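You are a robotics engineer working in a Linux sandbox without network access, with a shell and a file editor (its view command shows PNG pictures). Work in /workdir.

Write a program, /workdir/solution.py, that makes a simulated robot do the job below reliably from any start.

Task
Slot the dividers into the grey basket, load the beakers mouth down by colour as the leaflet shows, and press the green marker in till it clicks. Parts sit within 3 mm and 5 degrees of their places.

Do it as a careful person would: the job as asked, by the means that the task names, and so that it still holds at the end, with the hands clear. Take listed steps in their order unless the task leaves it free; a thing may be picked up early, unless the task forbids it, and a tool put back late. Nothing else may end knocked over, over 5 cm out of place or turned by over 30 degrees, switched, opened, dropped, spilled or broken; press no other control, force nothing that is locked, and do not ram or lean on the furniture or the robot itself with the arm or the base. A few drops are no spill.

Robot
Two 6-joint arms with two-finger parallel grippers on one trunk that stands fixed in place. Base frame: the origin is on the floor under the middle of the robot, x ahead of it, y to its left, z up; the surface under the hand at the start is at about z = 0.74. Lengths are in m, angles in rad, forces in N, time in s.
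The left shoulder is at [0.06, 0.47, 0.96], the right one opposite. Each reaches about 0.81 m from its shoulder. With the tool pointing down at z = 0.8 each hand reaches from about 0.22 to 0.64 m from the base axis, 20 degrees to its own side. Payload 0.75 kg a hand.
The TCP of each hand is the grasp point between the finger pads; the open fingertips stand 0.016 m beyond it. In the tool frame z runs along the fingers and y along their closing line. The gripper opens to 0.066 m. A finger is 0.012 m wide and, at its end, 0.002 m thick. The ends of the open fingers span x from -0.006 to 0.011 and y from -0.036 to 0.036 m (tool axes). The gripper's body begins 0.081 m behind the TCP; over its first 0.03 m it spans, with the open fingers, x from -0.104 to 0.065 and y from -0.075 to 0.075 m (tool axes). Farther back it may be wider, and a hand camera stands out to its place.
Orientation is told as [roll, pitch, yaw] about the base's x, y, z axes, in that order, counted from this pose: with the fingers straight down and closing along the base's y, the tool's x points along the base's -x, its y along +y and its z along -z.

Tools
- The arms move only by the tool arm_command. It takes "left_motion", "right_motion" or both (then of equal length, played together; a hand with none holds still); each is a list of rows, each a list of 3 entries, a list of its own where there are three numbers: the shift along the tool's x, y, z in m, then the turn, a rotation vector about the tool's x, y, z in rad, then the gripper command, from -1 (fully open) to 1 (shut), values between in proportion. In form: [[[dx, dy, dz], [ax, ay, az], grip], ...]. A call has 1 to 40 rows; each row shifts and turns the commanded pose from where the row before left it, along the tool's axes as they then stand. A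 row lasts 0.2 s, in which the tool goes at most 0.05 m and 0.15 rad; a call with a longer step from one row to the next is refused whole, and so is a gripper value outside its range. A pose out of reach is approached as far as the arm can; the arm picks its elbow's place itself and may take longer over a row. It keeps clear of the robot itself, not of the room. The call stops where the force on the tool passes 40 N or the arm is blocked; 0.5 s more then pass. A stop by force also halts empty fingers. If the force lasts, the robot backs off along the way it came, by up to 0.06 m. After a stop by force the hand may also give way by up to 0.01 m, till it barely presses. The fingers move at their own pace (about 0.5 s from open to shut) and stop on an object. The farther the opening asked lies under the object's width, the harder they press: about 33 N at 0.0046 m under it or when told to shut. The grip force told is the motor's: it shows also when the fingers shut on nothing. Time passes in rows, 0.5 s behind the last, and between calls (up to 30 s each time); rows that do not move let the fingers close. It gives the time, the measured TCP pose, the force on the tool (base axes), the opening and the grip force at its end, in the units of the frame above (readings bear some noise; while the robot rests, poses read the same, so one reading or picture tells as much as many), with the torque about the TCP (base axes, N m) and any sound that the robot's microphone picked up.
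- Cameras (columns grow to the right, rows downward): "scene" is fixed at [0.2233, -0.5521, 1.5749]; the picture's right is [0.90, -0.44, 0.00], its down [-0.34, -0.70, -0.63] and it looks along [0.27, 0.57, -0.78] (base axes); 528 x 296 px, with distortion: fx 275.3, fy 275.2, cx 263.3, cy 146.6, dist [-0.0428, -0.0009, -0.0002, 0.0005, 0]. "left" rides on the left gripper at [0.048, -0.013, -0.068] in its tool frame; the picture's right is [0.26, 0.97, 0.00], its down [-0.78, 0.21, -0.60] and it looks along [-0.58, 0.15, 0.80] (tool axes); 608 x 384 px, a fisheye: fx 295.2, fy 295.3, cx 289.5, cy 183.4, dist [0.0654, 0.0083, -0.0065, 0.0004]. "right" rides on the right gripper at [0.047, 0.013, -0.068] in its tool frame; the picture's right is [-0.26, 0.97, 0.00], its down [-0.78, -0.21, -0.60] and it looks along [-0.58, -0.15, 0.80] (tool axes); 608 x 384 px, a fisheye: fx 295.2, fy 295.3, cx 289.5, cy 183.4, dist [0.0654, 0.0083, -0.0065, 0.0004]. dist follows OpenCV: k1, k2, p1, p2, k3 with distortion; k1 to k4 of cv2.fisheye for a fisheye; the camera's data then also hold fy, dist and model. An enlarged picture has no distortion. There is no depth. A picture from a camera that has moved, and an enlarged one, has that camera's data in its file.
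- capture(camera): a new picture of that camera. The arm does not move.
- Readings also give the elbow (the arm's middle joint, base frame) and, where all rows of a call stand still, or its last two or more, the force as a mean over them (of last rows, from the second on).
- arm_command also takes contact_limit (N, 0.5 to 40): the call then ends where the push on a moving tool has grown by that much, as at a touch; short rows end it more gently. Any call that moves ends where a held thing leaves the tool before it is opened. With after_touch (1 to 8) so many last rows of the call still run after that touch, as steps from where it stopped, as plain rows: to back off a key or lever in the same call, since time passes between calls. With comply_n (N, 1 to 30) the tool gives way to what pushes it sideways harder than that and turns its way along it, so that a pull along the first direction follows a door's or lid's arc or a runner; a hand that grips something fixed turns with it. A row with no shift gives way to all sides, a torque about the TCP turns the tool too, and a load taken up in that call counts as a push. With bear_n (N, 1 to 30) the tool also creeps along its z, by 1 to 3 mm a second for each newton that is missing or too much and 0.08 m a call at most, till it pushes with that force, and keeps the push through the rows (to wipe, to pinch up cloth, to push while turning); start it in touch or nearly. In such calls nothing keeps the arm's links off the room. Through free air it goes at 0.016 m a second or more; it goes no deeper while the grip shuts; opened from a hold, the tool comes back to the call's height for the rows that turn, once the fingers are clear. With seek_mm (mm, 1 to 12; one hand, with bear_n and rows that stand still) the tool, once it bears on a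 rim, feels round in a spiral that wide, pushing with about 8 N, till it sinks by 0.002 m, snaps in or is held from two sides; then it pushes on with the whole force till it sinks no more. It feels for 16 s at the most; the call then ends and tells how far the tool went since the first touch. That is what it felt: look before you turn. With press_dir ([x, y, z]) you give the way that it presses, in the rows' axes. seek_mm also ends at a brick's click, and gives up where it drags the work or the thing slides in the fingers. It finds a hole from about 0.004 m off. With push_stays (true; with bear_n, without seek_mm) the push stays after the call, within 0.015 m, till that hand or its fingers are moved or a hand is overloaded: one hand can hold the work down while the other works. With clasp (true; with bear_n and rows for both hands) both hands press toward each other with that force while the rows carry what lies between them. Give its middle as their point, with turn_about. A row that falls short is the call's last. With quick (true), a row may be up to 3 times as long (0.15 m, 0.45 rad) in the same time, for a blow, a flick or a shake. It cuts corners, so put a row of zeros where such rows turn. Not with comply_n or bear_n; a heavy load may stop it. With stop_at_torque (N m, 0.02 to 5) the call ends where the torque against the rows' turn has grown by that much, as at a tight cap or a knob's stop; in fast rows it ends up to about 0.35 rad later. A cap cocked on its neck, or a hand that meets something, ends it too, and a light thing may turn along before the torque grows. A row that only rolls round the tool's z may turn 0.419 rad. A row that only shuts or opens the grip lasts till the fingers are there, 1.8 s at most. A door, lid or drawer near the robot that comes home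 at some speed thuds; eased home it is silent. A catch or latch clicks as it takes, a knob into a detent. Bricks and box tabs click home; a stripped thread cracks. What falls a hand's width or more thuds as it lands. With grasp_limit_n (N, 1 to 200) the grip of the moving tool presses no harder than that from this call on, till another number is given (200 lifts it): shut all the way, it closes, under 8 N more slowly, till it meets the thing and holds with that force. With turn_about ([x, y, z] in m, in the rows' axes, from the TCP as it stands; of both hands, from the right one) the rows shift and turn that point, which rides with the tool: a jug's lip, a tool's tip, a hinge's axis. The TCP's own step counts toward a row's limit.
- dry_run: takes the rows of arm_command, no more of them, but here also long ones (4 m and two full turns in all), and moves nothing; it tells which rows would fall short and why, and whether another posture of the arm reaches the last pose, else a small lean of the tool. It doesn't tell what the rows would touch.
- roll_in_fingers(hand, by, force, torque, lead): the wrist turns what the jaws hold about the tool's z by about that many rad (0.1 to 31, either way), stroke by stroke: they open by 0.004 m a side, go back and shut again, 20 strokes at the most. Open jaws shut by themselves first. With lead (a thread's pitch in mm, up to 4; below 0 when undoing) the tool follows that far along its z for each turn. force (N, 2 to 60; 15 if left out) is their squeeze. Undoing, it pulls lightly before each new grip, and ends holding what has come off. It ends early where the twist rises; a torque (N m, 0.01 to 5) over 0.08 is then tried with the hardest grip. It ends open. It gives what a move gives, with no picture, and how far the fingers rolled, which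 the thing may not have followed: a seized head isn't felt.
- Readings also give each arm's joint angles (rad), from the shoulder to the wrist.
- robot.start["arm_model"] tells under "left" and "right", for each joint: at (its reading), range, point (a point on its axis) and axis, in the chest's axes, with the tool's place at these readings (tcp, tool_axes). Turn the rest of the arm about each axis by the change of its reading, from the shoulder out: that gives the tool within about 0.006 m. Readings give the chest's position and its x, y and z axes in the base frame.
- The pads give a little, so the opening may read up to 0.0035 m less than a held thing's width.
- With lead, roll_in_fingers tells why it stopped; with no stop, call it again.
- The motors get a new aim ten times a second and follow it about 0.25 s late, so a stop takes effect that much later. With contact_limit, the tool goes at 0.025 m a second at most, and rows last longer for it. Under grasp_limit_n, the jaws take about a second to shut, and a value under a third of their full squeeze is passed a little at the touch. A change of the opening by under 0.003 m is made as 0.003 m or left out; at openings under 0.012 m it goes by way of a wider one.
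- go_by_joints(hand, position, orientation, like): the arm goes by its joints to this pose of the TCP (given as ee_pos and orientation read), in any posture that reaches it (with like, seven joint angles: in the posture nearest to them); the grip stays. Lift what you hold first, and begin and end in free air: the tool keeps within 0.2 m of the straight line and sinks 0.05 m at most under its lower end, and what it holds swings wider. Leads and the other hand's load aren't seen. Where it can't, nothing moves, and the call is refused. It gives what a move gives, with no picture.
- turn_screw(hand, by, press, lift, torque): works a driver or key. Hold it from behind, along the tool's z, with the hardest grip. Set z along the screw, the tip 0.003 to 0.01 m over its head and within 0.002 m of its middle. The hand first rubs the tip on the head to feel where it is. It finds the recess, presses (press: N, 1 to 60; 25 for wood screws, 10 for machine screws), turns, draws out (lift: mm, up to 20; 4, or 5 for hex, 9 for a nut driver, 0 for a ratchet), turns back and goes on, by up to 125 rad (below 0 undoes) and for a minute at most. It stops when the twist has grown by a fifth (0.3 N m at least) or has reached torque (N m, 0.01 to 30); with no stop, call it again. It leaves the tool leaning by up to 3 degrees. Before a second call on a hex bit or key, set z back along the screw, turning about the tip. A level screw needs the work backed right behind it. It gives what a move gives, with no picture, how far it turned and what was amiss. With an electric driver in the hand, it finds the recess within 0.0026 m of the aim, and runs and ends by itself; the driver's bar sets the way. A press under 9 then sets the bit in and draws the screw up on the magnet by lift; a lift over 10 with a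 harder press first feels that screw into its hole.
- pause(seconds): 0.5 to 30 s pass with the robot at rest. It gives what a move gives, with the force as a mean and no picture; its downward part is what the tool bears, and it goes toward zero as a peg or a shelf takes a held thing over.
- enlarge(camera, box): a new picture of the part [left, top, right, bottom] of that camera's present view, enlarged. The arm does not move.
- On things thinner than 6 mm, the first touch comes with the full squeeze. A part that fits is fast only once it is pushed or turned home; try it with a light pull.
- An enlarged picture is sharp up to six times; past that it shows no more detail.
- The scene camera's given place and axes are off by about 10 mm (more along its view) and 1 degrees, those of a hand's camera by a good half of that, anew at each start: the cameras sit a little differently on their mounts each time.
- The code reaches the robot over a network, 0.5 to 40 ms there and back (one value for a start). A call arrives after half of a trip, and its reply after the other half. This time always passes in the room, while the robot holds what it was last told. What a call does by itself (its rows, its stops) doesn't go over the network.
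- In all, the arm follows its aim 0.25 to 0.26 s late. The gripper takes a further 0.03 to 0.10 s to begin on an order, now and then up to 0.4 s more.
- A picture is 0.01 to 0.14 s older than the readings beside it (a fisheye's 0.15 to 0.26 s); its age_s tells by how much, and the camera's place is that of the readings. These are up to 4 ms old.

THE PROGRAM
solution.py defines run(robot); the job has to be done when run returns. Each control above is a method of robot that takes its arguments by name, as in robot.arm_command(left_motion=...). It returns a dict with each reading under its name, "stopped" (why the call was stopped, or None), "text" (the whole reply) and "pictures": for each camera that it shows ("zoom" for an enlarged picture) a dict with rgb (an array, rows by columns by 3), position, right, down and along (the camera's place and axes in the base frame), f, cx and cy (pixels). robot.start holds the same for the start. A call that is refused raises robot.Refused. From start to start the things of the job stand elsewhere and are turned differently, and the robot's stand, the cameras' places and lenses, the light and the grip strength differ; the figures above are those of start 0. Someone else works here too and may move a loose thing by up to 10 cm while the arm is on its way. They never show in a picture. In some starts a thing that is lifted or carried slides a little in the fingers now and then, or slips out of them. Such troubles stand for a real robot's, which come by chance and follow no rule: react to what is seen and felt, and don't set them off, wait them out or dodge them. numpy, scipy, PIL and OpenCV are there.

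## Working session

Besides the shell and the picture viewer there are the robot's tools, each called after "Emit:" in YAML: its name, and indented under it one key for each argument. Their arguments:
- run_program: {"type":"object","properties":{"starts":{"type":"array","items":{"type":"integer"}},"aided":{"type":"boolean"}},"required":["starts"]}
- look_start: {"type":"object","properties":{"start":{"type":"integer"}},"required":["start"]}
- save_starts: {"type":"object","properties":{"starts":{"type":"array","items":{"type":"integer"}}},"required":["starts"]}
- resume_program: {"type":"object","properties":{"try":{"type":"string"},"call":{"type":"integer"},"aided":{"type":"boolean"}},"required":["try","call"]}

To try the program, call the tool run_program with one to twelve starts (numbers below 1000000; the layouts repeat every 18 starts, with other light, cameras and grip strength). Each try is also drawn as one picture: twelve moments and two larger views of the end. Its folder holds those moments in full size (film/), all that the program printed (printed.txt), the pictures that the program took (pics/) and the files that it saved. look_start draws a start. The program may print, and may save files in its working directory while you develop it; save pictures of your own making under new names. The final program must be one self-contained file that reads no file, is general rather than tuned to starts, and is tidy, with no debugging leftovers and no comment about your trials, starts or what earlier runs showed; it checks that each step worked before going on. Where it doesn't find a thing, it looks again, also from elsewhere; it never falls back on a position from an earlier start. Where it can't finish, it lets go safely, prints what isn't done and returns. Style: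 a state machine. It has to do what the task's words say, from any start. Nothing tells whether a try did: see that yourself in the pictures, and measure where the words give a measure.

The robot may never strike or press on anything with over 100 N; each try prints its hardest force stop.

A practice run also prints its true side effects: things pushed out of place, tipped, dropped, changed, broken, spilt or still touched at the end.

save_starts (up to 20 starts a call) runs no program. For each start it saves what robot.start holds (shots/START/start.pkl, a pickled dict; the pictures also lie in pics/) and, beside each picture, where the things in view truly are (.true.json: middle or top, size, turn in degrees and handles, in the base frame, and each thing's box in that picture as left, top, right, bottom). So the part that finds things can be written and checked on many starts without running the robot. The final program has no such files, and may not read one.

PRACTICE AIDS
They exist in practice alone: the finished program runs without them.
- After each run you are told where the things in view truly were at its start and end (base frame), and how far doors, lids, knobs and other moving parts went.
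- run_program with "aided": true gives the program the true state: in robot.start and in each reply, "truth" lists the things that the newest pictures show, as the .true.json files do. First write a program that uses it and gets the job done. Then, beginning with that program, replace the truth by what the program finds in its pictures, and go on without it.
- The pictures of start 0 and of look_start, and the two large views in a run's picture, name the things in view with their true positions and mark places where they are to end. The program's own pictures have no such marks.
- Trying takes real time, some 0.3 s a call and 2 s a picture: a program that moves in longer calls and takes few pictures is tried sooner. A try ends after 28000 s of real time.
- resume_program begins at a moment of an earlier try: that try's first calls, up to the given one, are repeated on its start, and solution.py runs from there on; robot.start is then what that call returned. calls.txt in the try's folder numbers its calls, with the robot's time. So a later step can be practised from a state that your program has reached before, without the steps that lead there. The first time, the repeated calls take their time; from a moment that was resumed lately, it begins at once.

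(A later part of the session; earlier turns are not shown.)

```bash
cd /workdir && cat src/p1_geometry.py src/p2_vision.py
```

```text
"""Slots four dividers into the basket, loads nine beakers by colour and presses the marker home.

The joint readings are only roughly right, so every grasp and every insertion is aimed with the
camera of the hand that does it: models of the parts are fitted to the edges in its pictures.
"""
import collections
import enum
import functools
import itertools

import cv2
import numpy as np
from scipy.spatial.transform import Rotation

# ----------------------------------------------------------------------------------------------
# Dimensions (m)
# ----------------------------------------------------------------------------------------------

TABLE = 0.74

# Basket frame: origin on the table under the middle of the floor, the marker's boss towards -y.
BASKET_HALF = np.array([0.1175, 0.110])
WALL = 0.007
RIM = 0.052
FLOOR = 0.006
GRID_PITCH = np.array([0.015, 0.014])
GRID_HOLE = np.array([0.0098, 0.0089])
CELL_PITCH = np.array([0.075, 0.070])
BOSS = np.array([[-0.015, -0.136, 0.0], [0.015, -0.110, RIM]])
SOCKET = np.array([0.0, -0.123, RIM])
SOCKET_RADIUS = 0.00475

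# Divider frame: origin in the middle of the lower edge, x along it, z up.
DIVIDER_LENGTH = {'black': 0.219, 'white': 0.204}
DIVIDER_PITCH = {'black': 0.075, 'white': 0.070}
DIVIDER_HEIGHT = 0.044
DIVIDER_THICKNESS = 0.004
STAND_HALF = np.array([0.085, 0.100])
STAND_PITCH = 0.052
STAND_FLOOR = 0.006

# Beaker and marker frames: origin in the middle of the mouth or of the cap's underside, z up.
BEAKER_PROFILE = ((0.02845, 0.0), (0.0256, 0.056), (0.0238, 0.072), (0.02265, 0.0865), (0.0216, 0.088))
CAP_PROFILE = ((0.011, 0.0), (0.011, 0.013), (0.009, 0.015))
PIN_LENGTH = 0.010
BLOCK_HEIGHT = 0.014

# The point between the pads at which things are held, in the tool's frame.
PINCH = np.array([0.0015, 0.0, 0.011])

UP = np.array([0.0, 0.0, 1.0])
TOOL_DOWN = np.diag([-1.0, 1.0, -1.0])
HALF_TURN = np.diag([-1.0, -1.0, 1.0, 1.0])


# ----------------------------------------------------------------------------------------------
# Rigid transforms
# ----------------------------------------------------------------------------------------------

def pose(rotation=None, position=(0, 0, 0)):
    T = np.eye(4)
    if rotation is not None:
        T[:3, :3] = rotation
    T[:3, 3] = position
    return T


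def shift(*vector):
    return pose(None, np.ravel(vector))


def inverse(T):
    return pose(T[:3, :3].T, -T[:3, :3].T @ T[:3, 3])


def rot(vector):
    return Rotation.from_rotvec(np.array(vector, float)).as_matrix()


def rotvec(R):
    return Rotation.from_matrix(R[:3, :3]).as_rotvec()


def small_pose(x):
    """The pose of a 6-vector: shift, then rotation vector."""
    return pose(rot(x[3:6]), x[:3])


def pose_vector(T):
    return np.r_[T[:3, 3], rotvec(T)]


def flat_pose(x, y, yaw, z=TABLE):
    return pose(rot([0, 0, yaw]), [x, y, z])


def yaw_of(T):
    return np.arctan2(T[1, 0], T[0, 0])


def lean_of(T):
    return np.arccos(np.clip(T[2, 2], -1, 1))


def apply(T, points):
    return np.asarray(points) @ T[:3, :3].T + T[:3, 3]


def unit(v):
    return v / (np.linalg.norm(v, axis=-1, keepdims=True) + 1e-12)


def wrap(angle, period=2 * np.pi):
    return (angle + period / 2) % period - period / 2


def heading(angle):
    return np.stack([np.cos(angle), np.sin(angle), np.zeros_like(angle, float)], -1)


def turn(angle):
    return pose(rot(angle * UP))


def levelled(T, z=TABLE):
    return flat_pose(T[0, 3], T[1, 3], yaw_of(T), z)


def about(pivot, T):
    """The motion T, taken about a pivot instead of the origin."""
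    return shift(pivot) @ T @ shift(-np.asarray(pivot))


def between(a, b, share):
    """The pose at a share of the straight way from a to b."""
    return pose(rot(rotvec(b @ inverse(a)) * share) @ a[:3, :3], a[:3, 3] + share * (b[:3, 3] - a[:3, 3]))


def tool_pose(point, yaw, tilt):
    """The pinch at a point, the fingers swung by tilt from straight down towards yaw and closing across that."""
    R = rot([0, 0, yaw]) @ rot([0, -tilt, 0]) @ TOOL_DOWN
    return pose(R, point - R @ PINCH)


def box_corners(box):
    return np.array(list(itertools.product(*np.transpose(box))))


# ----------------------------------------------------------------------------------------------
# Pictures and edge models
# ----------------------------------------------------------------------------------------------

def lookup(image, uv):
    """Interpolated values of an image at any array of pixel positions."""
    flat = np.float32(uv).reshape(-1, 2)
    count = len(flat)
    grid = np.zeros((-(-count // 1024) * 1024 + 1024, 2), np.float32)
    grid[:count] = flat
    values = cv2.remap(image, grid.reshape(-1, 1024, 2), None, cv2.INTER_LINEAR, borderMode=cv2.BORDER_REPLICATE)
    return values.reshape((-1,) + image.shape[2:])[:count].reshape(uv.shape[:-1] + image.shape[2:])


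class View:
    """A picture, its lens, the camera's pose and a mask of the pixels that are not to be used."""

    def __init__(self, picture):
        self.rgb = picture['rgb']
        self.size = np.array(self.rgb.shape[1::-1])
        self.focal = np.array([picture['f'], picture.get('fy', picture['f'])])
        self.centre = np.array([picture['cx'], picture['cy']])
        self.lens = picture.get('model')
        self.dist = picture.get('dist')
        axes = np.transpose([picture['right'], picture['down'], picture['along']])
        self.pose = pose(Rotation.from_matrix(axes).as_matrix(), picture['position'])
        self.log_rgb = np.log(cv2.GaussianBlur(np.float32(self.rgb), (0, 0), 0.7) + 8)
        self.grey = np.log(cv2.GaussianBlur(np.float32(self.rgb).mean(2), (0, 0), 0.7) + 15)
        self.blocked = np.zeros(self.rgb.shape[:2], np.uint8)

    def colours(self):
        return Colours(self)

    def _stretch(self, t):
        k, t2 = self.dist, t * t
        if self.lens == 'fisheye':
            return 1 + t2 * (k[0] + t2 * (k[1] + t2 * (k[2] + t2 * k[3])))
        return 1 + np.minimum(t2, 2) * (k[0] + np.minimum(t2, 2) * k[1]) if self.lens else 1

    def project(self, points):
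        """Pixels of points given in the camera's frame."""
        r = np.hypot(points[..., 0], points[..., 1]) + 1e-12
        if self.lens == 'fisheye':
            t = np.minimum(np.arctan2(r, points[..., 2]), 1.8)
        else:
            t = r / np.maximum(points[..., 2], 1e-4)
        return points[..., :2] * (t * self._stretch(t) / r)[..., None] * self.focal + self.centre

    def rays(self, uv):
        """Unit directions of pixels, in the camera's frame."""
        xy = (np.asarray(uv, float) - self.centre) / self.focal
        r = np.linalg.norm(xy, axis=-1, keepdims=True) + 1e-12
        t = r
        for _ in range(8):
            t = r / self._stretch(t)
        angle = t if self.lens == 'fisheye' else np.arctan(t)
        return np.concatenate([xy / r * np.sin(angle), np.cos(angle)], -1)

    def pixels_of(self, points):
        """Pixels of points given in the base frame."""
        return self.project(apply(inverse(self.pose), points))

    def ground(self, uv, z):
        """Where pixels meet the level plane at height z, in the base frame."""
        rays = self.rays(uv) @ self.pose[:3, :3].T
        return self.pose[:3, 3] + rays * ((z - self.pose[2, 3]) / np.minimum(rays[..., 2:], -1e-3))

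    def inside(self, uv, margin=4):
        return np.all((uv >= margin) & (uv < self.size - 1 - margin), -1)

    def usable(self, uv):
        return self.inside(uv) & (lookup(self.blocked, uv) == 0)

    def outline(self, points):
        """Mask of the convex hull of points given in the camera's frame."""
        i, j = np.triu_indices(len(points), 1)
        steps = np.linspace(0, 1, 9)[:, None, None]
        dense = (points[i] + steps * (points[j] - points[i])).reshape(-1, 3)
        dense = dense[dense[:, 2] > 0.003]
        mask = np.zeros_like(self.blocked)
        if len(dense) > 2:
            cv2.fillConvexPoly(mask, cv2.convexHull(np.int32(np.clip(self.project(dense), -4000, 4000))), 255)
        return mask

    def block(self, mask, margin=4):
        disc = cv2.getStructuringElement(cv2.MORPH_ELLIPSE, (2 * margin + 1,) * 2)
        self.blocked |= cv2.dilate(np.uint8(mask > 0) * 255, disc)


class Edges:
    """Sample points on the edges of a part, in its own frame.

    Each has a direction, the normal of the face that must look at the camera (or zeros), the way to
    its brighter side (or zeros) and a weight for telling the right match from a wrong one.
    """

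    def __init__(self, rows=None):
        self.rows = np.zeros((0, 13)) if rows is None else rows

    point = property(lambda self: self.rows[:, 0:3])
    along = property(lambda self: self.rows[:, 3:6])
    face = property(lambda self: self.rows[:, 6:9])
    bright = property(lambda self: self.rows[:, 9:12])
    weight = property(lambda self: self.rows[:, 12])

    def __len__(self):
        return len(self.rows)

    def __getitem__(self, index):
        return Edges(self.rows[index])

    def __add__(self, other):
        return Edges(np.vstack([self.rows, other.rows]))

    def moved(self, T):
        turned = [v @ T[:3, :3].T for v in (self.along, self.face, self.bright)]
        return Edges(np.column_stack([apply(T, self.point), *turned, self.weight]))

    def line(self, a, b, step, face=(0, 0, 0), bright=(0, 0, 0), weight=1.0):
        a, b = np.array(a, float), np.array(b, float)
        count = max(1, round(np.linalg.norm(b - a) / step))
        points = a + (np.arange(count)[:, None] + 0.5) / count * (b - a)
        rest = np.tile(np.r_[unit(b - a), face, bright, weight], (count, 1))
        self.rows = np.vstack([self.rows, np.hstack([points, rest])])

    def add(self, points, along, bright=(0, 0, 0), weight=1.0):
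        rows = np.zeros((len(points), 13))
        rows[:, 0:3], rows[:, 3:6], rows[:, 9:12], rows[:, 12] = points, along, bright, weight
        self.rows = np.vstack([self.rows, rows])

    def rectangle(self, centre, u, v, step, face, outside=0, weight=1.0):
        """Sides of centre +-u +-v; outside is 1 if the outside is the brighter, -1 if the darker."""
        centre, u, v = (np.array(x, float) for x in (centre, u, v))
        for out, side in ((u, v), (-u, v), (v, u), (-v, u)):
            self.line(centre + out - side, centre + out + side, step, face, outside * unit(out), weight)

    def arc(self, radius, z, angles, outside=0):
        out = heading(angles)
        self.add(radius * out + z * UP, heading(angles + np.pi / 2), outside * out)


def edge_frames(view, edges, T):
    """Pixels of the edges, their normals towards the brighter side, and which have such a side."""
    placed = edges.moved(T)
    uv = view.project(placed.point)
    tangent = unit(view.project(placed.point + 1e-4 * placed.along) - uv)
    normal = tangent[:, ::-1] * [-1, 1]
    side = ((view.project(placed.point + 1e-4 * placed.bright) - uv) * normal).sum(1)
    return uv, normal * np.where(side < 0, -1, 1)[:, None], edges.bright.any(1)


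def find_steps(image, uv, normal, signed, span, enough):
    """Offset and strength of the nearest good step in the image along each normal."""
    offsets = np.arange(-span - 1.5, span + 1.6, 0.5)
    line = uv[:, None] + normal[:, None] * offsets[:, None]
    tangent = (normal[:, ::-1] * [-1, 1])[:, None]
    profile = sum(lookup(image, line + k * tangent) for k in (-1.3, 0, 1.3)) / 3
    slope, offsets = profile[:, 3:] - profile[:, :-3], offsets[1:-2] + 0.25
    slope = np.where(signed[:, None], slope, np.abs(slope))
    peak = (slope[:, 1:-1] >= slope[:, :-2]) & (slope[:, 1:-1] > slope[:, 2:])
    merit = peak * np.clip(slope[:, 1:-1], 0, enough) * np.exp(-0.5 * (offsets[1:-1] / span) ** 2)
    rows, best = np.arange(len(uv)), merit.argmax(1) + 1
    before, top, after = (slope[rows, best + k] for k in (-1, 0, 1))
    fine = 0.25 * (before - after) / np.minimum(before - 2 * top + after, -1e-9)
    return offsets[best] + np.clip(fine, -0.5, 0.5), np.where(merit.max(1) > 0, top, 0)


def pose_jacobian(view, points, normal, T):
    """Change of the points' pixels along their normals with a small motion in the part's frame."""
    uv = view.project(apply(T, points))
    slope = np.stack([((view.project(apply(T, points + 1e-5 * e)) - uv) * normal).sum(1) for e in np.eye(3)], 1) / 1e-5
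    return np.hstack([slope, np.cross(points, slope)])


class Fit:
    """A part's pose in the camera's frame, how sure it is, and the share of edges that matched."""

    def __init__(self, T, information, match, count):
        self.T, self.information, self.match, self.count = T, information, match, count


def sureness(*sigma):
    """The information matrix of a pose with these doubts along and about its axes."""
    return np.diag(np.array(sigma, float) ** -2)


def fit_edges(view, shape, T, sigma, spans, image=None, faint=0.025, enough=0.2):
    """Refines the pose T of a part in the camera's frame; sigma tells how far T may be off.

    shape(T) gives the edges that are to be seen at a pose.
    """
    image = view.grey if image is None else image
    start, prior = T, sureness(*sigma) if np.ndim(sigma) == 1 else sigma
    information, match, count = np.zeros((6, 6)), 0.0, 0
    for span in spans:
        edges = shape(T)
        if len(edges) < 8:
            return Fit(T, np.zeros((6, 6)), 0.0, 0)
        uv, normal, signed = edge_frames(view, edges, T)
        offset, strength = find_steps(image, uv, normal, signed, span, enough)
        target, found = uv + normal * offset[:, None], strength > faint
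        for _ in range(4):
            error = ((target - view.project(apply(T, edges.point))) * normal).sum(1)
            weight = found / (1 + (error / (0.3 * span)) ** 2) ** 2 / max(0.6, 0.4 * span) ** 2
            J = pose_jacobian(view, edges.point, normal, T)
            information = J.T @ (J * weight[:, None])
            pull = J.T @ (weight * error) - prior @ pose_vector(inverse(start) @ T)
            T = T @ small_pose(np.linalg.solve(information + prior, pull))
        good = found & (np.abs(error) < 0.8 * view.focal[0] / 300)
        match, count = good @ edges.weight / edges.weight.sum(), int(good.sum())
    return Fit(T, information, match, count)


def search_edges(view, edges, T, moves, blur, image=None, enough=0.15):
    """Scores poses T @ move by the contrast that they put under the edges."""
    image = cv2.GaussianBlur(view.grey if image is None else image, (0, 0), blur)
    slopes = np.dstack([cv2.Sobel(image, cv2.CV_32F, *d) for d in ((1, 0), (0, 1))]) * blur * 0.31
    slopes[view.blocked > 0] = 0
    slopes[[0, -1]] = slopes[:, [0, -1]] = 0
    _, normal, signed = edge_frames(view, edges, T)
    scores = []
    for chunk in np.array_split(T @ moves, 1 + len(moves) * len(edges) // 200000):
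        points = np.einsum('kij,nj->kni', chunk[:, :3, :3], edges.point) + chunk[:, None, :3, 3]
        slope = lookup(slopes, view.project(points))
        across = (slope * normal).sum(-1)
        sideways = np.abs((slope * normal[:, ::-1] * [-1, 1]).sum(-1))
        merit = np.clip(np.where(signed, across, np.abs(across)) - sideways, -enough, enough)
        scores.append(merit @ edges.weight / edges.weight.sum() / enough)
    return np.concatenate(scores)


def level_moves(reach, step, swing=0.0, swing_step=1.0):
    """A lattice of shifts and turns in a part's level plane."""
    ticks = np.arange(-round(reach / step), round(reach / step) + 1) * step
    turns = np.arange(-round(swing / swing_step), round(swing / swing_step) + 1) * swing_step
    x, y, yaw = (m.ravel() for m in np.meshgrid(ticks, ticks, turns))
    moves = np.tile(np.eye(4), (len(x), 1, 1))
    moves[:, :3, :3] = rot(np.outer(yaw, UP))
    moves[:, 0, 3], moves[:, 1, 3] = x, y
    return moves


def best_apart(moves, scores, count, distance):
    """The best moves that lie at least some way from each other."""
    chosen, scores = [], scores.copy()
    for _ in range(count):
        best = scores.argmax()
        if scores[best] == -np.inf:
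            break
        chosen.append(moves[best])
        scores[np.linalg.norm(moves[:, :3, 3] - moves[best, :3, 3], axis=1) < distance] = -np.inf
    return chosen


class Plan:
    """A view laid out on a level plane of the base frame: rows along x, columns along y."""

    def __init__(self, view, z, low=(0.10, -0.70), high=(0.95, 0.85), step=0.004):
        self.low, self.step = np.array(low), step
        x, y = np.meshgrid(*(np.arange(a, b, step) for a, b in zip(low, high)), indexing='ij')
        points = apply(inverse(view.pose), np.dstack([x, y, np.full_like(x, z)]))
        self.uv = view.project(points)
        self.seen = view.usable(self.uv) & (points[..., 2] > 0.02)

    def of(self, image):
        return lookup(image, self.uv) * self.seen

    def match(self, image, template, half, yaws, count, apart, least):
        """Best (x, y, yaw) for a pattern template(x, y) of the given half size."""
        ticks = np.arange(-round(half / self.step), round(half / self.step) + 1) * self.step
        x, y = np.meshgrid(ticks, ticks, indexing='ij')
        scores = []
        for yaw in yaws:
            kernel = np.float32(template(x * np.cos(yaw) + y * np.sin(yaw), y * np.cos(yaw) - x * np.sin(yaw)))
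            kernel /= kernel[kernel > 0].sum()
            scores.append(cv2.filter2D(np.float32(image), -1, kernel, borderType=cv2.BORDER_CONSTANT))
        best, which = np.max(scores, 0), np.argmax(scores, 0)
        cells = [tuple(np.int32((spot - self.low) / self.step + 0.5)) for spot in self.peaks(best, count, apart, least)]
        return [(*(self.low + np.array(cell) * self.step), yaws[which[cell]]) for cell in cells]

    def peaks(self, score, count, apart, least):
        """The (x, y) of the highest scores that lie some way apart."""
        score, found = np.float32(score).copy(), []
        while len(found) < count and score.max() > least:
            i, j = np.unravel_index(score.argmax(), score.shape)
            found.append(self.low + np.array([i, j]) * self.step)
            cv2.circle(score, (int(j), int(i)), round(apart / self.step), -1e9, -1)
        return found


class Colours:
    """A view's colours, taken against the table's so that light and colour cast drop out."""

    def __init__(self, view):
        rgb = view.log_rgb
        level = rgb.mean(2)
        plain = (np.ptp(rgb, axis=2) < 0.4) & (view.blocked == 0)
        plain &= level >= np.percentile(level[plain], 75) if plain.any() else True
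        table = np.median(rgb[plain], 0) if plain.any() else np.full(3, 5.2)
        self.level = level - table.mean()
        red, green, blue = np.moveaxis(rgb - table, 2, 0)
        self.strength = {'red': red - np.maximum(green, blue) - np.abs(green - blue),
                         'yellow': np.minimum(red, green + 0.2) - blue,
                         'blue': blue - red,
                         'green': green - np.maximum(red, blue)}
        self.vivid = np.ptp(rgb - table, axis=2)
        self.cold = blue - red
        light = cv2.GaussianBlur(np.float32(view.rgb / (np.exp(table) - 8)) ** 1.5, (0, 0), 0.7)
        red, green, blue = np.moveaxis(light, 2, 0)
        self.excess = {'red': red - green, 'yellow': green - blue, 'blue': blue - red, 'green': green - red}

    def mask(self, colour):
        """The pixels that have a colour, also where glare makes it pale."""
        strength = self.strength[colour] / {'red': 0.35, 'yellow': 0.8, 'blue': 0.55, 'green': 0.22}[colour]
        return (strength > 1) | ((strength > 0.3) & (self.excess[colour] > 0.36))


# ----------------------------------------------------------------------------------------------
# The fingers, as the hand's own camera sees them
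# ----------------------------------------------------------------------------------------------

# One finger in the tool's frame, y counted outwards from the tip's inner face.
FINGER_LINES = (((0.01399, 0.01397, -0.01246), (0.00842, 0.00239, 0.01453)),
                ((0.00485, 0.0001, 0.01544), (-0.00355, 0.0001, 0.01462)),
                ((-0.00179, 0.00021, 0.01349), (-0.02196, 0.00583, -0.04258)))
FINGER_HULLS = (((0.007, 0, 0.016), (0.007, 0.0025, 0.016), (-0.003, 0, 0.016), (0.015, 0.016, -0.016),
                 (0.016, 0.003, -0.016), (-0.026, 0.007, -0.05), (-0.026, 0.03, -0.05), (0.018, 0.03, -0.05)),
                tuple((x, y, z) for x, z in ((0.015, -0.016), (0.024, -0.028), (0.027, -0.037), (0.022, -0.05),
                                             (0.02, -0.075), (-0.026, -0.075), (-0.026, -0.05))
                      for y in (0.005, 0.016 if z > -0.02 else 0.03)))


def finger_points(points, side, gap):
    return (np.array(points) + [0, gap / 2, 0]) * [1, side, 1]


def block_fingers(view, mount, gap):
    for side in (-1, 1):
        for hull in FINGER_HULLS:
            view.block(view.outline(apply(inverse(mount), finger_points(hull, side, gap))), 5)


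def finger_edges(gap):
    edges = Edges()
    for side in (-1, 1):
        for line, step, out in zip(FINGER_LINES, (0.002, 0.0011, 0.0024), ((0, side, 1), UP, (-1, -side, 0))):
            a, b = finger_points(line, side, gap)
            edges.line(a + 0.08 * (b - a), b - 0.08 * (b - a), step, bright=out)
    return edges


def fit_mount(view, nominal, gap):
    """The tool's pose in the camera's frame, from the outline of the open fingers."""
    edges, T = finger_edges(gap), inverse(nominal)
    ticks = np.arange(-12, 13) * 0.001
    moves = np.array([shift(nominal[:3, :3] @ [x, y, 1.8 * z]) for x, y, z in itertools.product(ticks, repeat=3)])
    T = T @ moves[search_edges(view, edges, T, moves, 1.8, enough=0.6).argmax()]
    return fit_edges(view, lambda T: edges, T, [0.004] * 3 + [0.008] * 3, (4, 2.5, 1.5, 1.5), faint=0.1, enough=0.6)
```

```bash
cd /workdir && cat src/p3_parts.py
```

```text
# ----------------------------------------------------------------------------------------------
# The parts
# ----------------------------------------------------------------------------------------------

def boxes_hide(boxes, points, eye):
    """Which points have one of the boxes between them and the eye."""
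    hidden = np.zeros(len(points), bool)
    way = eye - points + 1e-12
    for low, high in boxes:
        a, b = (low + 3e-4 - points) / way, (high - 3e-4 - points) / way
        near, far = np.minimum(a, b).max(1), np.maximum(a, b).min(1)
        hidden |= (near < far) & (far > 0) & (near < 1)
    return hidden


def box_distance(box, points):
    return np.max(np.maximum(box[0] - points, points - box[1]), -1)


class Part:
    """A thing on the table: its pose T in the base frame, its looks and the room that it takes."""

    faint, enough, spacing, colour, relayed = 0.025, 0.2, 0, None, False
    least_match, least_count, overreach = 0.6, 60, 0.0

    def __init__(self, name, T):
        self.name, self.T = name, T

    place = property(lambda self: self.T[:3, 3])

    @classmethod
    def good(cls, fit):
        return fit.match > cls.least_match and fit.count >= cls.least_count

    def corners(self, margin=0.0):
        """Corners of a box round the part, in the base frame."""
        boxes = np.array(self.boxes)
        return apply(self.T, box_corners([boxes[:, 0].min(0) - margin, boxes[:, 1].max(0) + margin]))

    def image(self, view):
        return view.grey

    def hides(self, points, eye):
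        return boxes_hide(self.boxes, points, eye)

    def clearance(self, points):
        """How far points of the base frame stay from the part."""
        local = apply(inverse(self.T), points)
        return np.min([box_distance(box, local) for box in self.boxes], 0)

    def visible(self, view, T, others, edges=None, thin=True):
        """The edges that a view shows if the part's pose in the camera's frame is T."""
        eye = inverse(T)[:3, 3]
        edges = self.edges(eye) if edges is None else edges
        edges = edges[((unit(eye - edges.point) * edges.face).sum(1) > 0.08) | ~edges.face.any(1)]
        edges = edges[view.usable(view.project(apply(T, edges.point)))]
        if self.spacing and thin:
            placed = edges.moved(T)
            length = np.linalg.norm(view.project(placed.point + self.spacing * placed.along) - view.project(placed.point), axis=1)
            edges = edges[(edges.point @ [711.3, 1013.7, 1309.1]) % 1 < length / 2.5]
        for other in others:
            if other is not self:
                into = inverse(other.T) @ view.pose
                edges = edges[~other.hides(apply(into @ T, edges.point), into[:3, 3])]
        return edges

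    def scale(self, view, T):
        """Pixels a metre at the part."""
        return view.focal[0] / np.linalg.norm(apply(T, self.middle))

    def refine(self, view, T, others, sigma, doubt=0.002):
        """Fits the part near the pose T in the camera's frame."""
        least = max(1.2, view.focal[0] / 500)
        spans = np.geomspace(np.clip(doubt * self.scale(view, T), 2 * least, 25), least, 5)
        return fit_edges(view, lambda T: self.visible(view, T, others), T, sigma, spans, self.image(view),
                         self.faint, self.enough)

    def search(self, view, T, others, moves, step, count=1):
        """The best of the poses T @ move, which lie about a step apart."""
        edges = self.visible(view, T, others)
        if len(edges) < 8:
            return [T]
        blur = np.clip(0.6 * step * self.scale(view, T), 1, 8)
        scores = search_edges(view, edges[::1 + len(edges) // 400], T, moves, blur, self.image(view), self.enough)
        return [T @ move for move in best_apart(moves, scores, count, 4 * step)]

    def locate(self, view, others, reach, swing=0.0, lean=0.004):
        """Fits the part as it stands, within some reach and turn of its pose. Gives its pose and the fit."""
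        T, step = inverse(view.pose) @ self.T, max(0.0012, reach / 10)
        moves = level_moves(reach, step, swing, step / 0.1)
        fits = [self.refine(view, start, others, [0.003, 0.003, 0.0007, lean, 0.004, 0.02], 1.5 * step)
                for start in [T] + self.search(view, T, others, moves, step, 2)]
        fit = max(fits, key=lambda fit: fit.match + 0.02 * (fit is fits[0]))
        return view.pose @ fit.T, fit

    def locate_held(self, view, others, across):
        """Fits the part as it may have slid and turned between the pads; across is the doubt along their closing line."""
        T, ticks = inverse(view.pose) @ self.T, np.arange(-7, 8)
        moves = np.array([shift(0.0018 * x, 0, 0.0018 * z) @ about(self.pinch, pose(rot([0, self.tip_step * tip, 0])))
                          for x, z, tip in itertools.product(ticks, ticks, ticks)])
        to_pinch = np.eye(6)
        to_pinch[:3, 3:] = np.cross(np.eye(3), self.pinch).T
        prior = to_pinch.T @ sureness(0.005, across, 0.005, 0.008, 0.08, 0.003) @ to_pinch
        starts = [T] + self.search(view, T, others, moves, 0.0018, 2)
        fits = [self.refine(view, start, others, prior, 0.0025) for start in starts]
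        fit = max(fits, key=lambda fit: fit.match + 0.03 * (fit is fits[0]))
        return view.pose @ fit.T, fit

    def share(self, view, T, others, edges=None):
        """How many edges a view could show of the part at the pose T, and the share that it does show."""
        edges = self.visible(view, T, others, edges)
        if not len(edges):
            return 0, 0.0
        uv, normal, signed = edge_frames(view, edges, T)
        near = max(1, view.focal[0] / 400)
        offset, strength = find_steps(self.image(view), uv, normal, signed, 2 * near, self.enough)
        return len(edges), np.mean((np.abs(offset) < near) & (strength > 1.5 * self.faint))


class Basket(Part):
    """The body's edges leave out the boss, so that they fit from both ends."""

    middle, width, opening, squeeze = RIM / 2 * UP, WALL, 0.024, 200
    least_match, least_count = 0.66, 100

    def __init__(self, T):
        super().__init__('basket', T)
        self.body, self.boss, self.boxes = Edges(), Edges(), [BOSS]
        for i, j in itertools.product(range(-6, 7), repeat=2):
            self.body.rectangle([*(GRID_PITCH * [i, j]), FLOOR], [GRID_HOLE[0] / 2, 0, 0], [0, GRID_HOLE[1] / 2, 0],
                                1, UP, 1, 0.4)
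        for axis, sign in itertools.product((0, 1), (-1, 1)):
            self._add_wall(axis, sign * np.eye(3)[axis], np.eye(3)[1 - axis])
        self.boss.arc(SOCKET_RADIUS, 0, np.arange(16) * np.pi / 8, 1)
        self.boss = self.boss.moved(shift(SOCKET))
        (x, y0, _), (_, y1, _) = BOSS
        for a, b in (((x, y0 + 0.003), (x, y1 - 0.003)), ((-x, y0 + 0.003), (-x, y1 - 0.003)),
                     ((x + 0.003, y0), (-x - 0.003, y0))):
            self.boss.line([*a, RIM], [*b, RIM], 0.003)

    def _add_wall(self, axis, out, along):
        outer, half, pitch = BASKET_HALF[axis], BASKET_HALF[1 - axis], CELL_PITCH[1 - axis]
        inner, top = outer - WALL, RIM * UP
        for a, b in ((-half, -0.016), (0.016, half)) if axis else ((-half, half),):
            self.body.line(out * outer + along * a + top, out * outer + along * b + top, 0.005)
        self.body.line(out * inner - along * (half - WALL) + top, out * inner + along * (half - WALL) + top, 0.005)
        for cell, k in itertools.product((-1, 1) if axis else (-1, 0, 1), (-1, 0, 1)):
            for depth, face in ((inner, -out), (outer, out)):
                self.body.rectangle(out * depth + along * (cell * pitch + k * 0.014) + 0.0273 * UP,
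                                    along * 0.004, 0.0133 * UP, 0.009, face, weight=0.6)
        for groove, k in itertools.product((-0.5, 0.5), (-0.0077, -0.0027, 0.0027, 0.0077)):
            foot = out * (inner - 0.005) + along * (groove * pitch + k)
            self.body.line(foot + 0.01 * UP, foot + 0.045 * UP, 0.009, -out, weight=0.6)
        corners = np.array([out * inner - along * half, out * outer + along * half + top])
        self.boxes.append(np.array([corners.min(0), corners.max(0)]))

    def edges(self, eye):
        return self.body[~self.hides(self.body.point, eye)]

    def fit(self, view, T, others, doubt=0.003, tilt=0.01):
        """Fits the basket near the pose T in the camera's frame, which may be off by doubt and tilt."""
        def shape(T):
            edges = self.visible(view, T, others)
            return edges[view.colours.vivid[tuple(np.int32(view.project(apply(T, edges.point)) + 0.5).T[::-1])] < 0.5]

        def outline(T):
            edges = shape(T)
            return edges[edges.weight >= 1]

        edges = outline(T) if doubt > 0.012 else shape(T)
        if len(edges) < 30:
            return Fit(T, np.zeros((6, 6)), 0.0, 0)
        scale, step = self.scale(view, T), max(0.0015, doubt / 8)
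        moves = level_moves(doubt, step, min(4 * doubt, 0.1), step / 0.11)
        scores = search_edges(view, edges[::1 + len(edges) // 400], T, moves, max(1.0, 0.6 * step * scale))
        sigma = [doubt + 0.002] * 3 + [tilt, tilt, tilt + 2 * doubt]
        fits = []
        for move in best_apart(moves, scores, 1 if doubt < 0.005 else 3, 0.006):
            start = T @ move
            if tilt > 0.02:
                start = fit_edges(view, outline, start, sigma, np.array([7, 5, 3, 2]) * 0.001 * scale, enough=0.4).T
            fits.append(fit_edges(view, shape, start, sigma, (max(2.5, 0.0025 * scale), 2.5, 1.5, 1.2)))
        best = max(fits, key=lambda fit: fit.match)
        if doubt > 0.007 and best.match > 0.4:
            for step in ((1, 0), (-1, 0), (0, 1), (0, -1)):
                fits.append(fit_edges(view, shape, best.T @ shift(*(GRID_PITCH * step), 0), sigma, (2.5, 1.5, 1.2)))
        return max(fits, key=lambda fit: fit.match)

    def boss_evidence(self, view, T, others):
        """Above zero if the boss is at the end where the pose T has it, below zero if at the other."""
        seen = [self.share(view, T @ way, others, self.boss) for way in (np.eye(4), HALF_TURN)]
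        here, there = ((share - 0.45) * count / len(self.boss) for count, share in seen)
        return here - there

    @staticmethod
    def candidates(view):
        """Rough (x, y, yaw) of patches that have the basket's size and colour."""
        colours = view.colours
        like = np.clip(np.minimum((-colours.level - 0.12) / 0.15, colours.cold / 0.06), 0, 1)
        like = np.where(colours.vivid > 0.5, 0.5, like * (colours.level > -1.5))
        plan = Plan(view, TABLE + RIM / 2, (0.15, -0.40), (0.85, 0.55))

        def square(x, y):
            size = np.maximum(np.abs(x), np.abs(y))
            return (size < 0.115) - 1.5 * ((size > 0.125) & (size < 0.15))

        return plan.match(plan.of(np.float32(like - 0.4)), square, 0.21, np.arange(18) * np.pi / 36, 2, 0.06, 0.1)


class Stand(Part):
    """The wooden board whose clips hold the dividers along its x."""

    middle, faint, enough, least_match, least_count = np.zeros(3), 0.012, 0.05, 0.7, 30

    def __init__(self, T):
        super().__init__('stand', T)
        self.boxes = [np.array([[*-STAND_HALF, 0], [*STAND_HALF, STAND_FLOOR]])]

    def image(self, view):
        return np.maximum(view.colours.excess['yellow'], 0)

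    def edges(self, eye):
        edges = Edges()
        edges.rectangle([0, 0, 0], [STAND_HALF[0], 0, 0], [0, STAND_HALF[1], 0], 0.004, (0, 0, 0), -1)
        edges.rows[:, 2] = STAND_FLOOR * (((eye - edges.point) * edges.bright).sum(1) > 0)
        return edges

    def stock(self, view):
        """The dividers that the clips seem to hold, going by their colour."""
        slots, found = [self.T @ shift(0, k * STAND_PITCH, STAND_FLOOR) for k in (-1.5, -0.5, 0.5, 1.5)], []
        for T in sorted(slots, key=lambda T: np.linalg.norm(T[:3, 3] - view.pose[:3, 3])):
            for divider in (Divider(colour, T) for colour in DIVIDER_LENGTH):
                seen, share = divider.coloured(view, found)
                if seen > 0.3 and share > 0.75:
                    found.append(divider)
        return found

    @classmethod
    def find(cls, view):
        """The stand that fits a view best together with its dividers, and the share of its edges that match."""
        best, highest = (None, 0.0), 12
        for rough, quarter in itertools.product(cls.candidates(view), (0, np.pi / 2)):
            stand = cls(rough @ turn(quarter))
            for start in stand.search(view, inverse(view.pose) @ stand.T, [], level_moves(0.03, 0.003, 0.09, 0.03), 0.003, 3):
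                stand = cls(levelled(view.pose @ start))
                stand.T = stand.locate(view, [], 0.002)[0]
                stock = stand.stock(view)
                T, fit = stand.locate(view, stock, 0.002)
                merit = fit.match * np.sqrt(fit.count) * (2 + sum(divider.colour == 'black' for divider in stock))
                if merit > highest:
                    best, highest = (cls(levelled(T)), fit.match), merit
        return best

    @staticmethod
    def candidates(view):
        """Rough poses of patches that have the board's size and colour."""
        yellow = view.colours.strength['yellow']
        plan = Plan(view, TABLE + STAND_FLOOR, (0.15, -0.10), (0.95, 0.85))

        def board(x, y):
            beyond = np.maximum(np.abs(x) - STAND_HALF[0], np.abs(y) - STAND_HALF[1])
            return (beyond < 0) - 2.0 * ((beyond > 0.003) & (beyond < 0.025))

        wood = plan.of(np.float32((yellow > 0.2) & (yellow < 0.7))) + 0.2 * ~plan.seen
        return [flat_pose(*found) for found in plan.match(wood, board, 0.17, np.arange(45) * np.pi / 45, 2, 0.05, 0.15)]


class Divider(Part):
    """A plate with nine windows and two slots, which open upwards in a black one and downwards in a white one."""

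    middle, spacing, tolerance = DIVIDER_HEIGHT / 2 * UP, 0.0015, (0.0022, 0.035)
    pinch, width, opening, squeeze, tip_step = 0.035 * UP, DIVIDER_THICKNESS, 0.026, 200, 0.02
    turns, tilts = np.array([0, np.pi]), np.arange(-8, 15) * 0.05
    least_match, play = 0.42, (0.012, 0.04)

    def __init__(self, colour, T):
        super().__init__(colour + ' divider', T)
        self.colour, self.half = colour, DIVIDER_LENGTH[colour] / 2
        pitch, height, thick = DIVIDER_PITCH[colour], DIVIDER_HEIGHT, DIVIDER_THICKNESS / 2
        self.boxes = [np.array([[-self.half, -thick, 0], [self.half, thick, height]])]
        self.feet = np.array([[-self.half, 0, 0], [self.half, 0, 0]])
        self.windows = np.array([cell * pitch + k * 0.016 for cell in (-1, 0, 1) for k in (-1, 0, 1)])
        self.sides = Edges()
        for x in self.windows:
            self.sides.rectangle([x, 0, 0.022], [0.0045, 0, 0], 0.01 * UP, self.spacing, (0, 0, 0), -1, 0.6)
        slotted, plain, out = (height, 0, UP) if colour == 'black' else (0, height, -UP)
        self.sides.line([0.003 - self.half, 0, plain], [self.half - 0.003, 0, plain], self.spacing, bright=-out)
        self.sides.line([0.006 - pitch / 2, 0, slotted], [pitch / 2 - 0.006, 0, slotted], self.spacing, bright=out)
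        for sign in (-1, 1):
            way = np.array([sign, 0, 0])
            self.sides.line(way * (pitch / 2 + 0.006) + slotted * UP, way * (self.half - 0.003) + slotted * UP, self.spacing,
                            bright=out)
            self.sides.line(way * self.half + 0.003 * UP, way * self.half + (height - 0.003) * UP, self.spacing, bright=way)
            for wall in (-1, 1):
                foot = way * (pitch / 2 + wall * 0.0027) + slotted * UP
                self.sides.line(foot - 0.006 * out, foot - 0.021 * out, self.spacing, bright=-wall * way, weight=0.6)

    def image(self, view):
        return view.grey if self.colour == 'black' else np.ascontiguousarray(view.log_rgb[..., 2])

    def coloured(self, view, others):
        """How much of the plate's upper band a view could show, and the share of that which has its colour."""
        band, T = Edges(), inverse(view.pose) @ self.T
        band.line([0.004 - self.half, 0, 0.040], [self.half - 0.004, 0, 0.040], 0.002)
        uv = view.project(apply(T, self.visible(view, T, others, band, False).point))
        level, yellow = lookup(view.colours.level, uv), lookup(view.colours.strength['yellow'], uv)
        right = level < -0.75 if self.colour == 'black' else (level > -0.6) & (yellow < 0.22)
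        return len(uv) / len(band), right.mean() if len(uv) else 0.0

    def edges(self, eye):
        """Outlines, which lie on the far face where a rim looks at the eye, and the creases before those."""
        sides = self.sides
        near = np.array([0, np.sign(eye[1]) * DIVIDER_THICKNESS / 2, 0])
        sight = eye - sides.point
        facing = (sight * sides.bright).sum(1)
        depth = DIVIDER_THICKNESS * np.abs(sight) / (abs(eye[1]) + 1e-6)
        outer = (np.abs(sides.point[:, 0]) > self.half - 1e-4) | (np.abs(sides.point[:, 2] - 0.022) > 0.0219)
        through = outer | ((depth[:, 0] < 0.0045) & (depth[:, 2] < 0.008))
        wide = np.abs(facing) / np.linalg.norm(sight, axis=1) ** 2 > 2
        outline, crease = Edges(), Edges()
        outline.add(sides.point + np.where(facing > 0, -1, 1)[:, None] * near, sides.along,
                    sides.bright * (through & (self.colour == 'black'))[:, None], sides.weight)
        crease.add(sides.point + near, sides.along, weight=sides.weight / 2)
        return outline[through | (facing <= 0)] + crease[(facing > 0) & wide]


class Round(Part):
    """A solid of revolution, told from its background by its colour.

    Of its profile, pairs of radius and height, every second piece is a plain cone.
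    """

    faint, enough, tip_step, tolerance = 0.013, 0.1, 0.04, (0.002, 0.06)
    turns, tilts = np.arange(32) * np.pi / 16, np.arange(19) * 0.05
    least_match, least_count, play = 0.65, 30, (0.0, 0.004)

    def __init__(self, name, colour, T, profile):
        super().__init__(name, T)
        self.colour, self.profile = colour, np.array(profile)
        self.height = self.profile[-1, 1]
        self.middle = self.height / 2 * UP
        self.boxes = [np.array([[-1, -1, 0], [1, 1, 0]]) * self.radius(0) + np.outer([0, self.height], UP)]
        self.width = 2 * self.radius(self.pinch[2])

    def radius(self, z):
        return np.interp(z, self.profile[:, 1], self.profile[:, 0])

    def image(self, view):
        return np.maximum(view.colours.excess[self.colour], -0.02)

    def edges(self, eye):
        """The outline: where a piece of the surface that faces the eye meets one that does not."""
        bearing, spread = np.arctan2(eye[1], eye[0]), np.hypot(eye[0], eye[1]) + 1e-9
        corners = np.vstack([[0, 0], self.profile, [0, self.height]])
        normals = unit(np.diff(corners, axis=0))[:, ::-1] * [1, -1]
        bias = (normals * ([0, eye[2]] - corners[:-1])).sum(1)
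        angles = (np.arange(96) + 0.5) * np.pi / 48
        facing = np.outer(normals[:, 0] * spread, np.cos(angles)) + bias[:, None] > 0
        edges = Edges()
        for k, (radius, z) in enumerate(self.profile):
            edges.arc(radius, z, bearing + angles[facing[k] != facing[k + 1]], -1)
        for k in range(1, len(self.profile), 2):
            cosine = -bias[k] / (normals[k, 0] * spread)
            for out in heading(bearing + np.arccos(cosine) * np.array([1, -1])) if abs(cosine) < 1 else ():
                edges.line(*(radius * out + z * UP for radius, z in corners[k:k + 2]), corners[1, 0] / 12, bright=-out)
        return edges

    def visible(self, view, T, others, edges=None, thin=True):
        """Leaves out the outline that has a thing of the same colour behind it."""
        edges = super().visible(view, T, others, edges, thin)
        for other in others:
            if other is not self and other.colour == self.colour:
                into = inverse(other.T) @ view.pose
                points = apply(into @ T, edges.point)
                edges = edges[~other.hides(points, points + 3 * (points - into[:3, 3]))]
        return edges

    def coloured(self, view, others):
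        """How much of the part's top a view could show, and the share of that which has its colour."""
        top = Edges()
        for share in (0.3, 0.7):
            top.arc(share * self.radius(self.height), self.height, np.arange(12) * np.pi / 6)
        T = inverse(view.pose) @ self.T
        uv = view.project(apply(T, Part.visible(self, view, T, others, top).point))
        return len(uv) / len(top), lookup(np.float32(view.colours.mask(self.colour)), uv).mean() if len(uv) else 0.0

    def hides(self, points, eye):
        way = eye - points
        nearest = -(points[:, :2] * way[:, :2]).sum(1) / ((way[:, :2] ** 2).sum(1) + 1e-12)
        ends = (np.array([[0], [self.height]]) - points[:, 2]) / (way[:, 2] + 1e-12)
        first, last = np.maximum(ends.min(0), 0), np.minimum(ends.max(0), 1)
        closest = points + way * np.clip(nearest, first, last)[:, None]
        return (first < last) & (np.hypot(*closest.T[:2]) < self.radius(closest[:, 2]) + 0.002)

    def clearance(self, points):
        x, y, z = np.moveaxis(apply(inverse(self.T), points), -1, 0)
        return np.maximum(np.hypot(x, y) - self.radius(z), np.maximum(z - self.height, -z))

    def candidates(self, view, floor, count):
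        """Rough poses at which the part could stand on a floor, going by colour alone."""
        own = np.float32(view.colours.mask(self.colour))
        covered = np.maximum(own, 0.8 * np.float32(view.colours.vivid > 0.6))
        score = 1.0
        for z, image in ((self.height, own), (self.height / 2, covered), (0, covered)):
            plan = Plan(view, floor + z, step=self.radius(self.height) / 7)
            size = 2 * round(0.9 * self.radius(z) / plan.step) + 1
            disc = np.float32(cv2.getStructuringElement(cv2.MORPH_ELLIPSE, (size, size)))
            unseen = np.float32(~plan.seen) * (0.5 if z == self.height else 0.7)
            score = score * cv2.filter2D(plan.of(image) + unseen, -1, disc / disc.sum())
        score *= cv2.blur(plan.of(own), (4 * size,) * 2) < 0.55 * cv2.blur(np.float32(plan.seen), (4 * size,) * 2)
        return [flat_pose(x, y, 0, floor) for x, y in plan.peaks(score, count, 1.2 * self.radius(self.height), 0.45)]


class Beaker(Round):
    pinch, opening, squeeze, feet = 0.072 * UP, 0.062, 20, np.zeros((1, 3))
    overreach = 0.012

    def __init__(self, colour, T):
        super().__init__(colour + ' beaker', colour, T, BEAKER_PROFILE)


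class Marker(Round):
    pinch, opening, squeeze, tilts = 0.0105 * UP, 0.028, 200, np.arange(-13, 16) * 0.05
    feet, clicked = np.array([-PIN_LENGTH * UP]), False

    def __init__(self, T):
        super().__init__('green marker', 'green', T, CAP_PROFILE)
```

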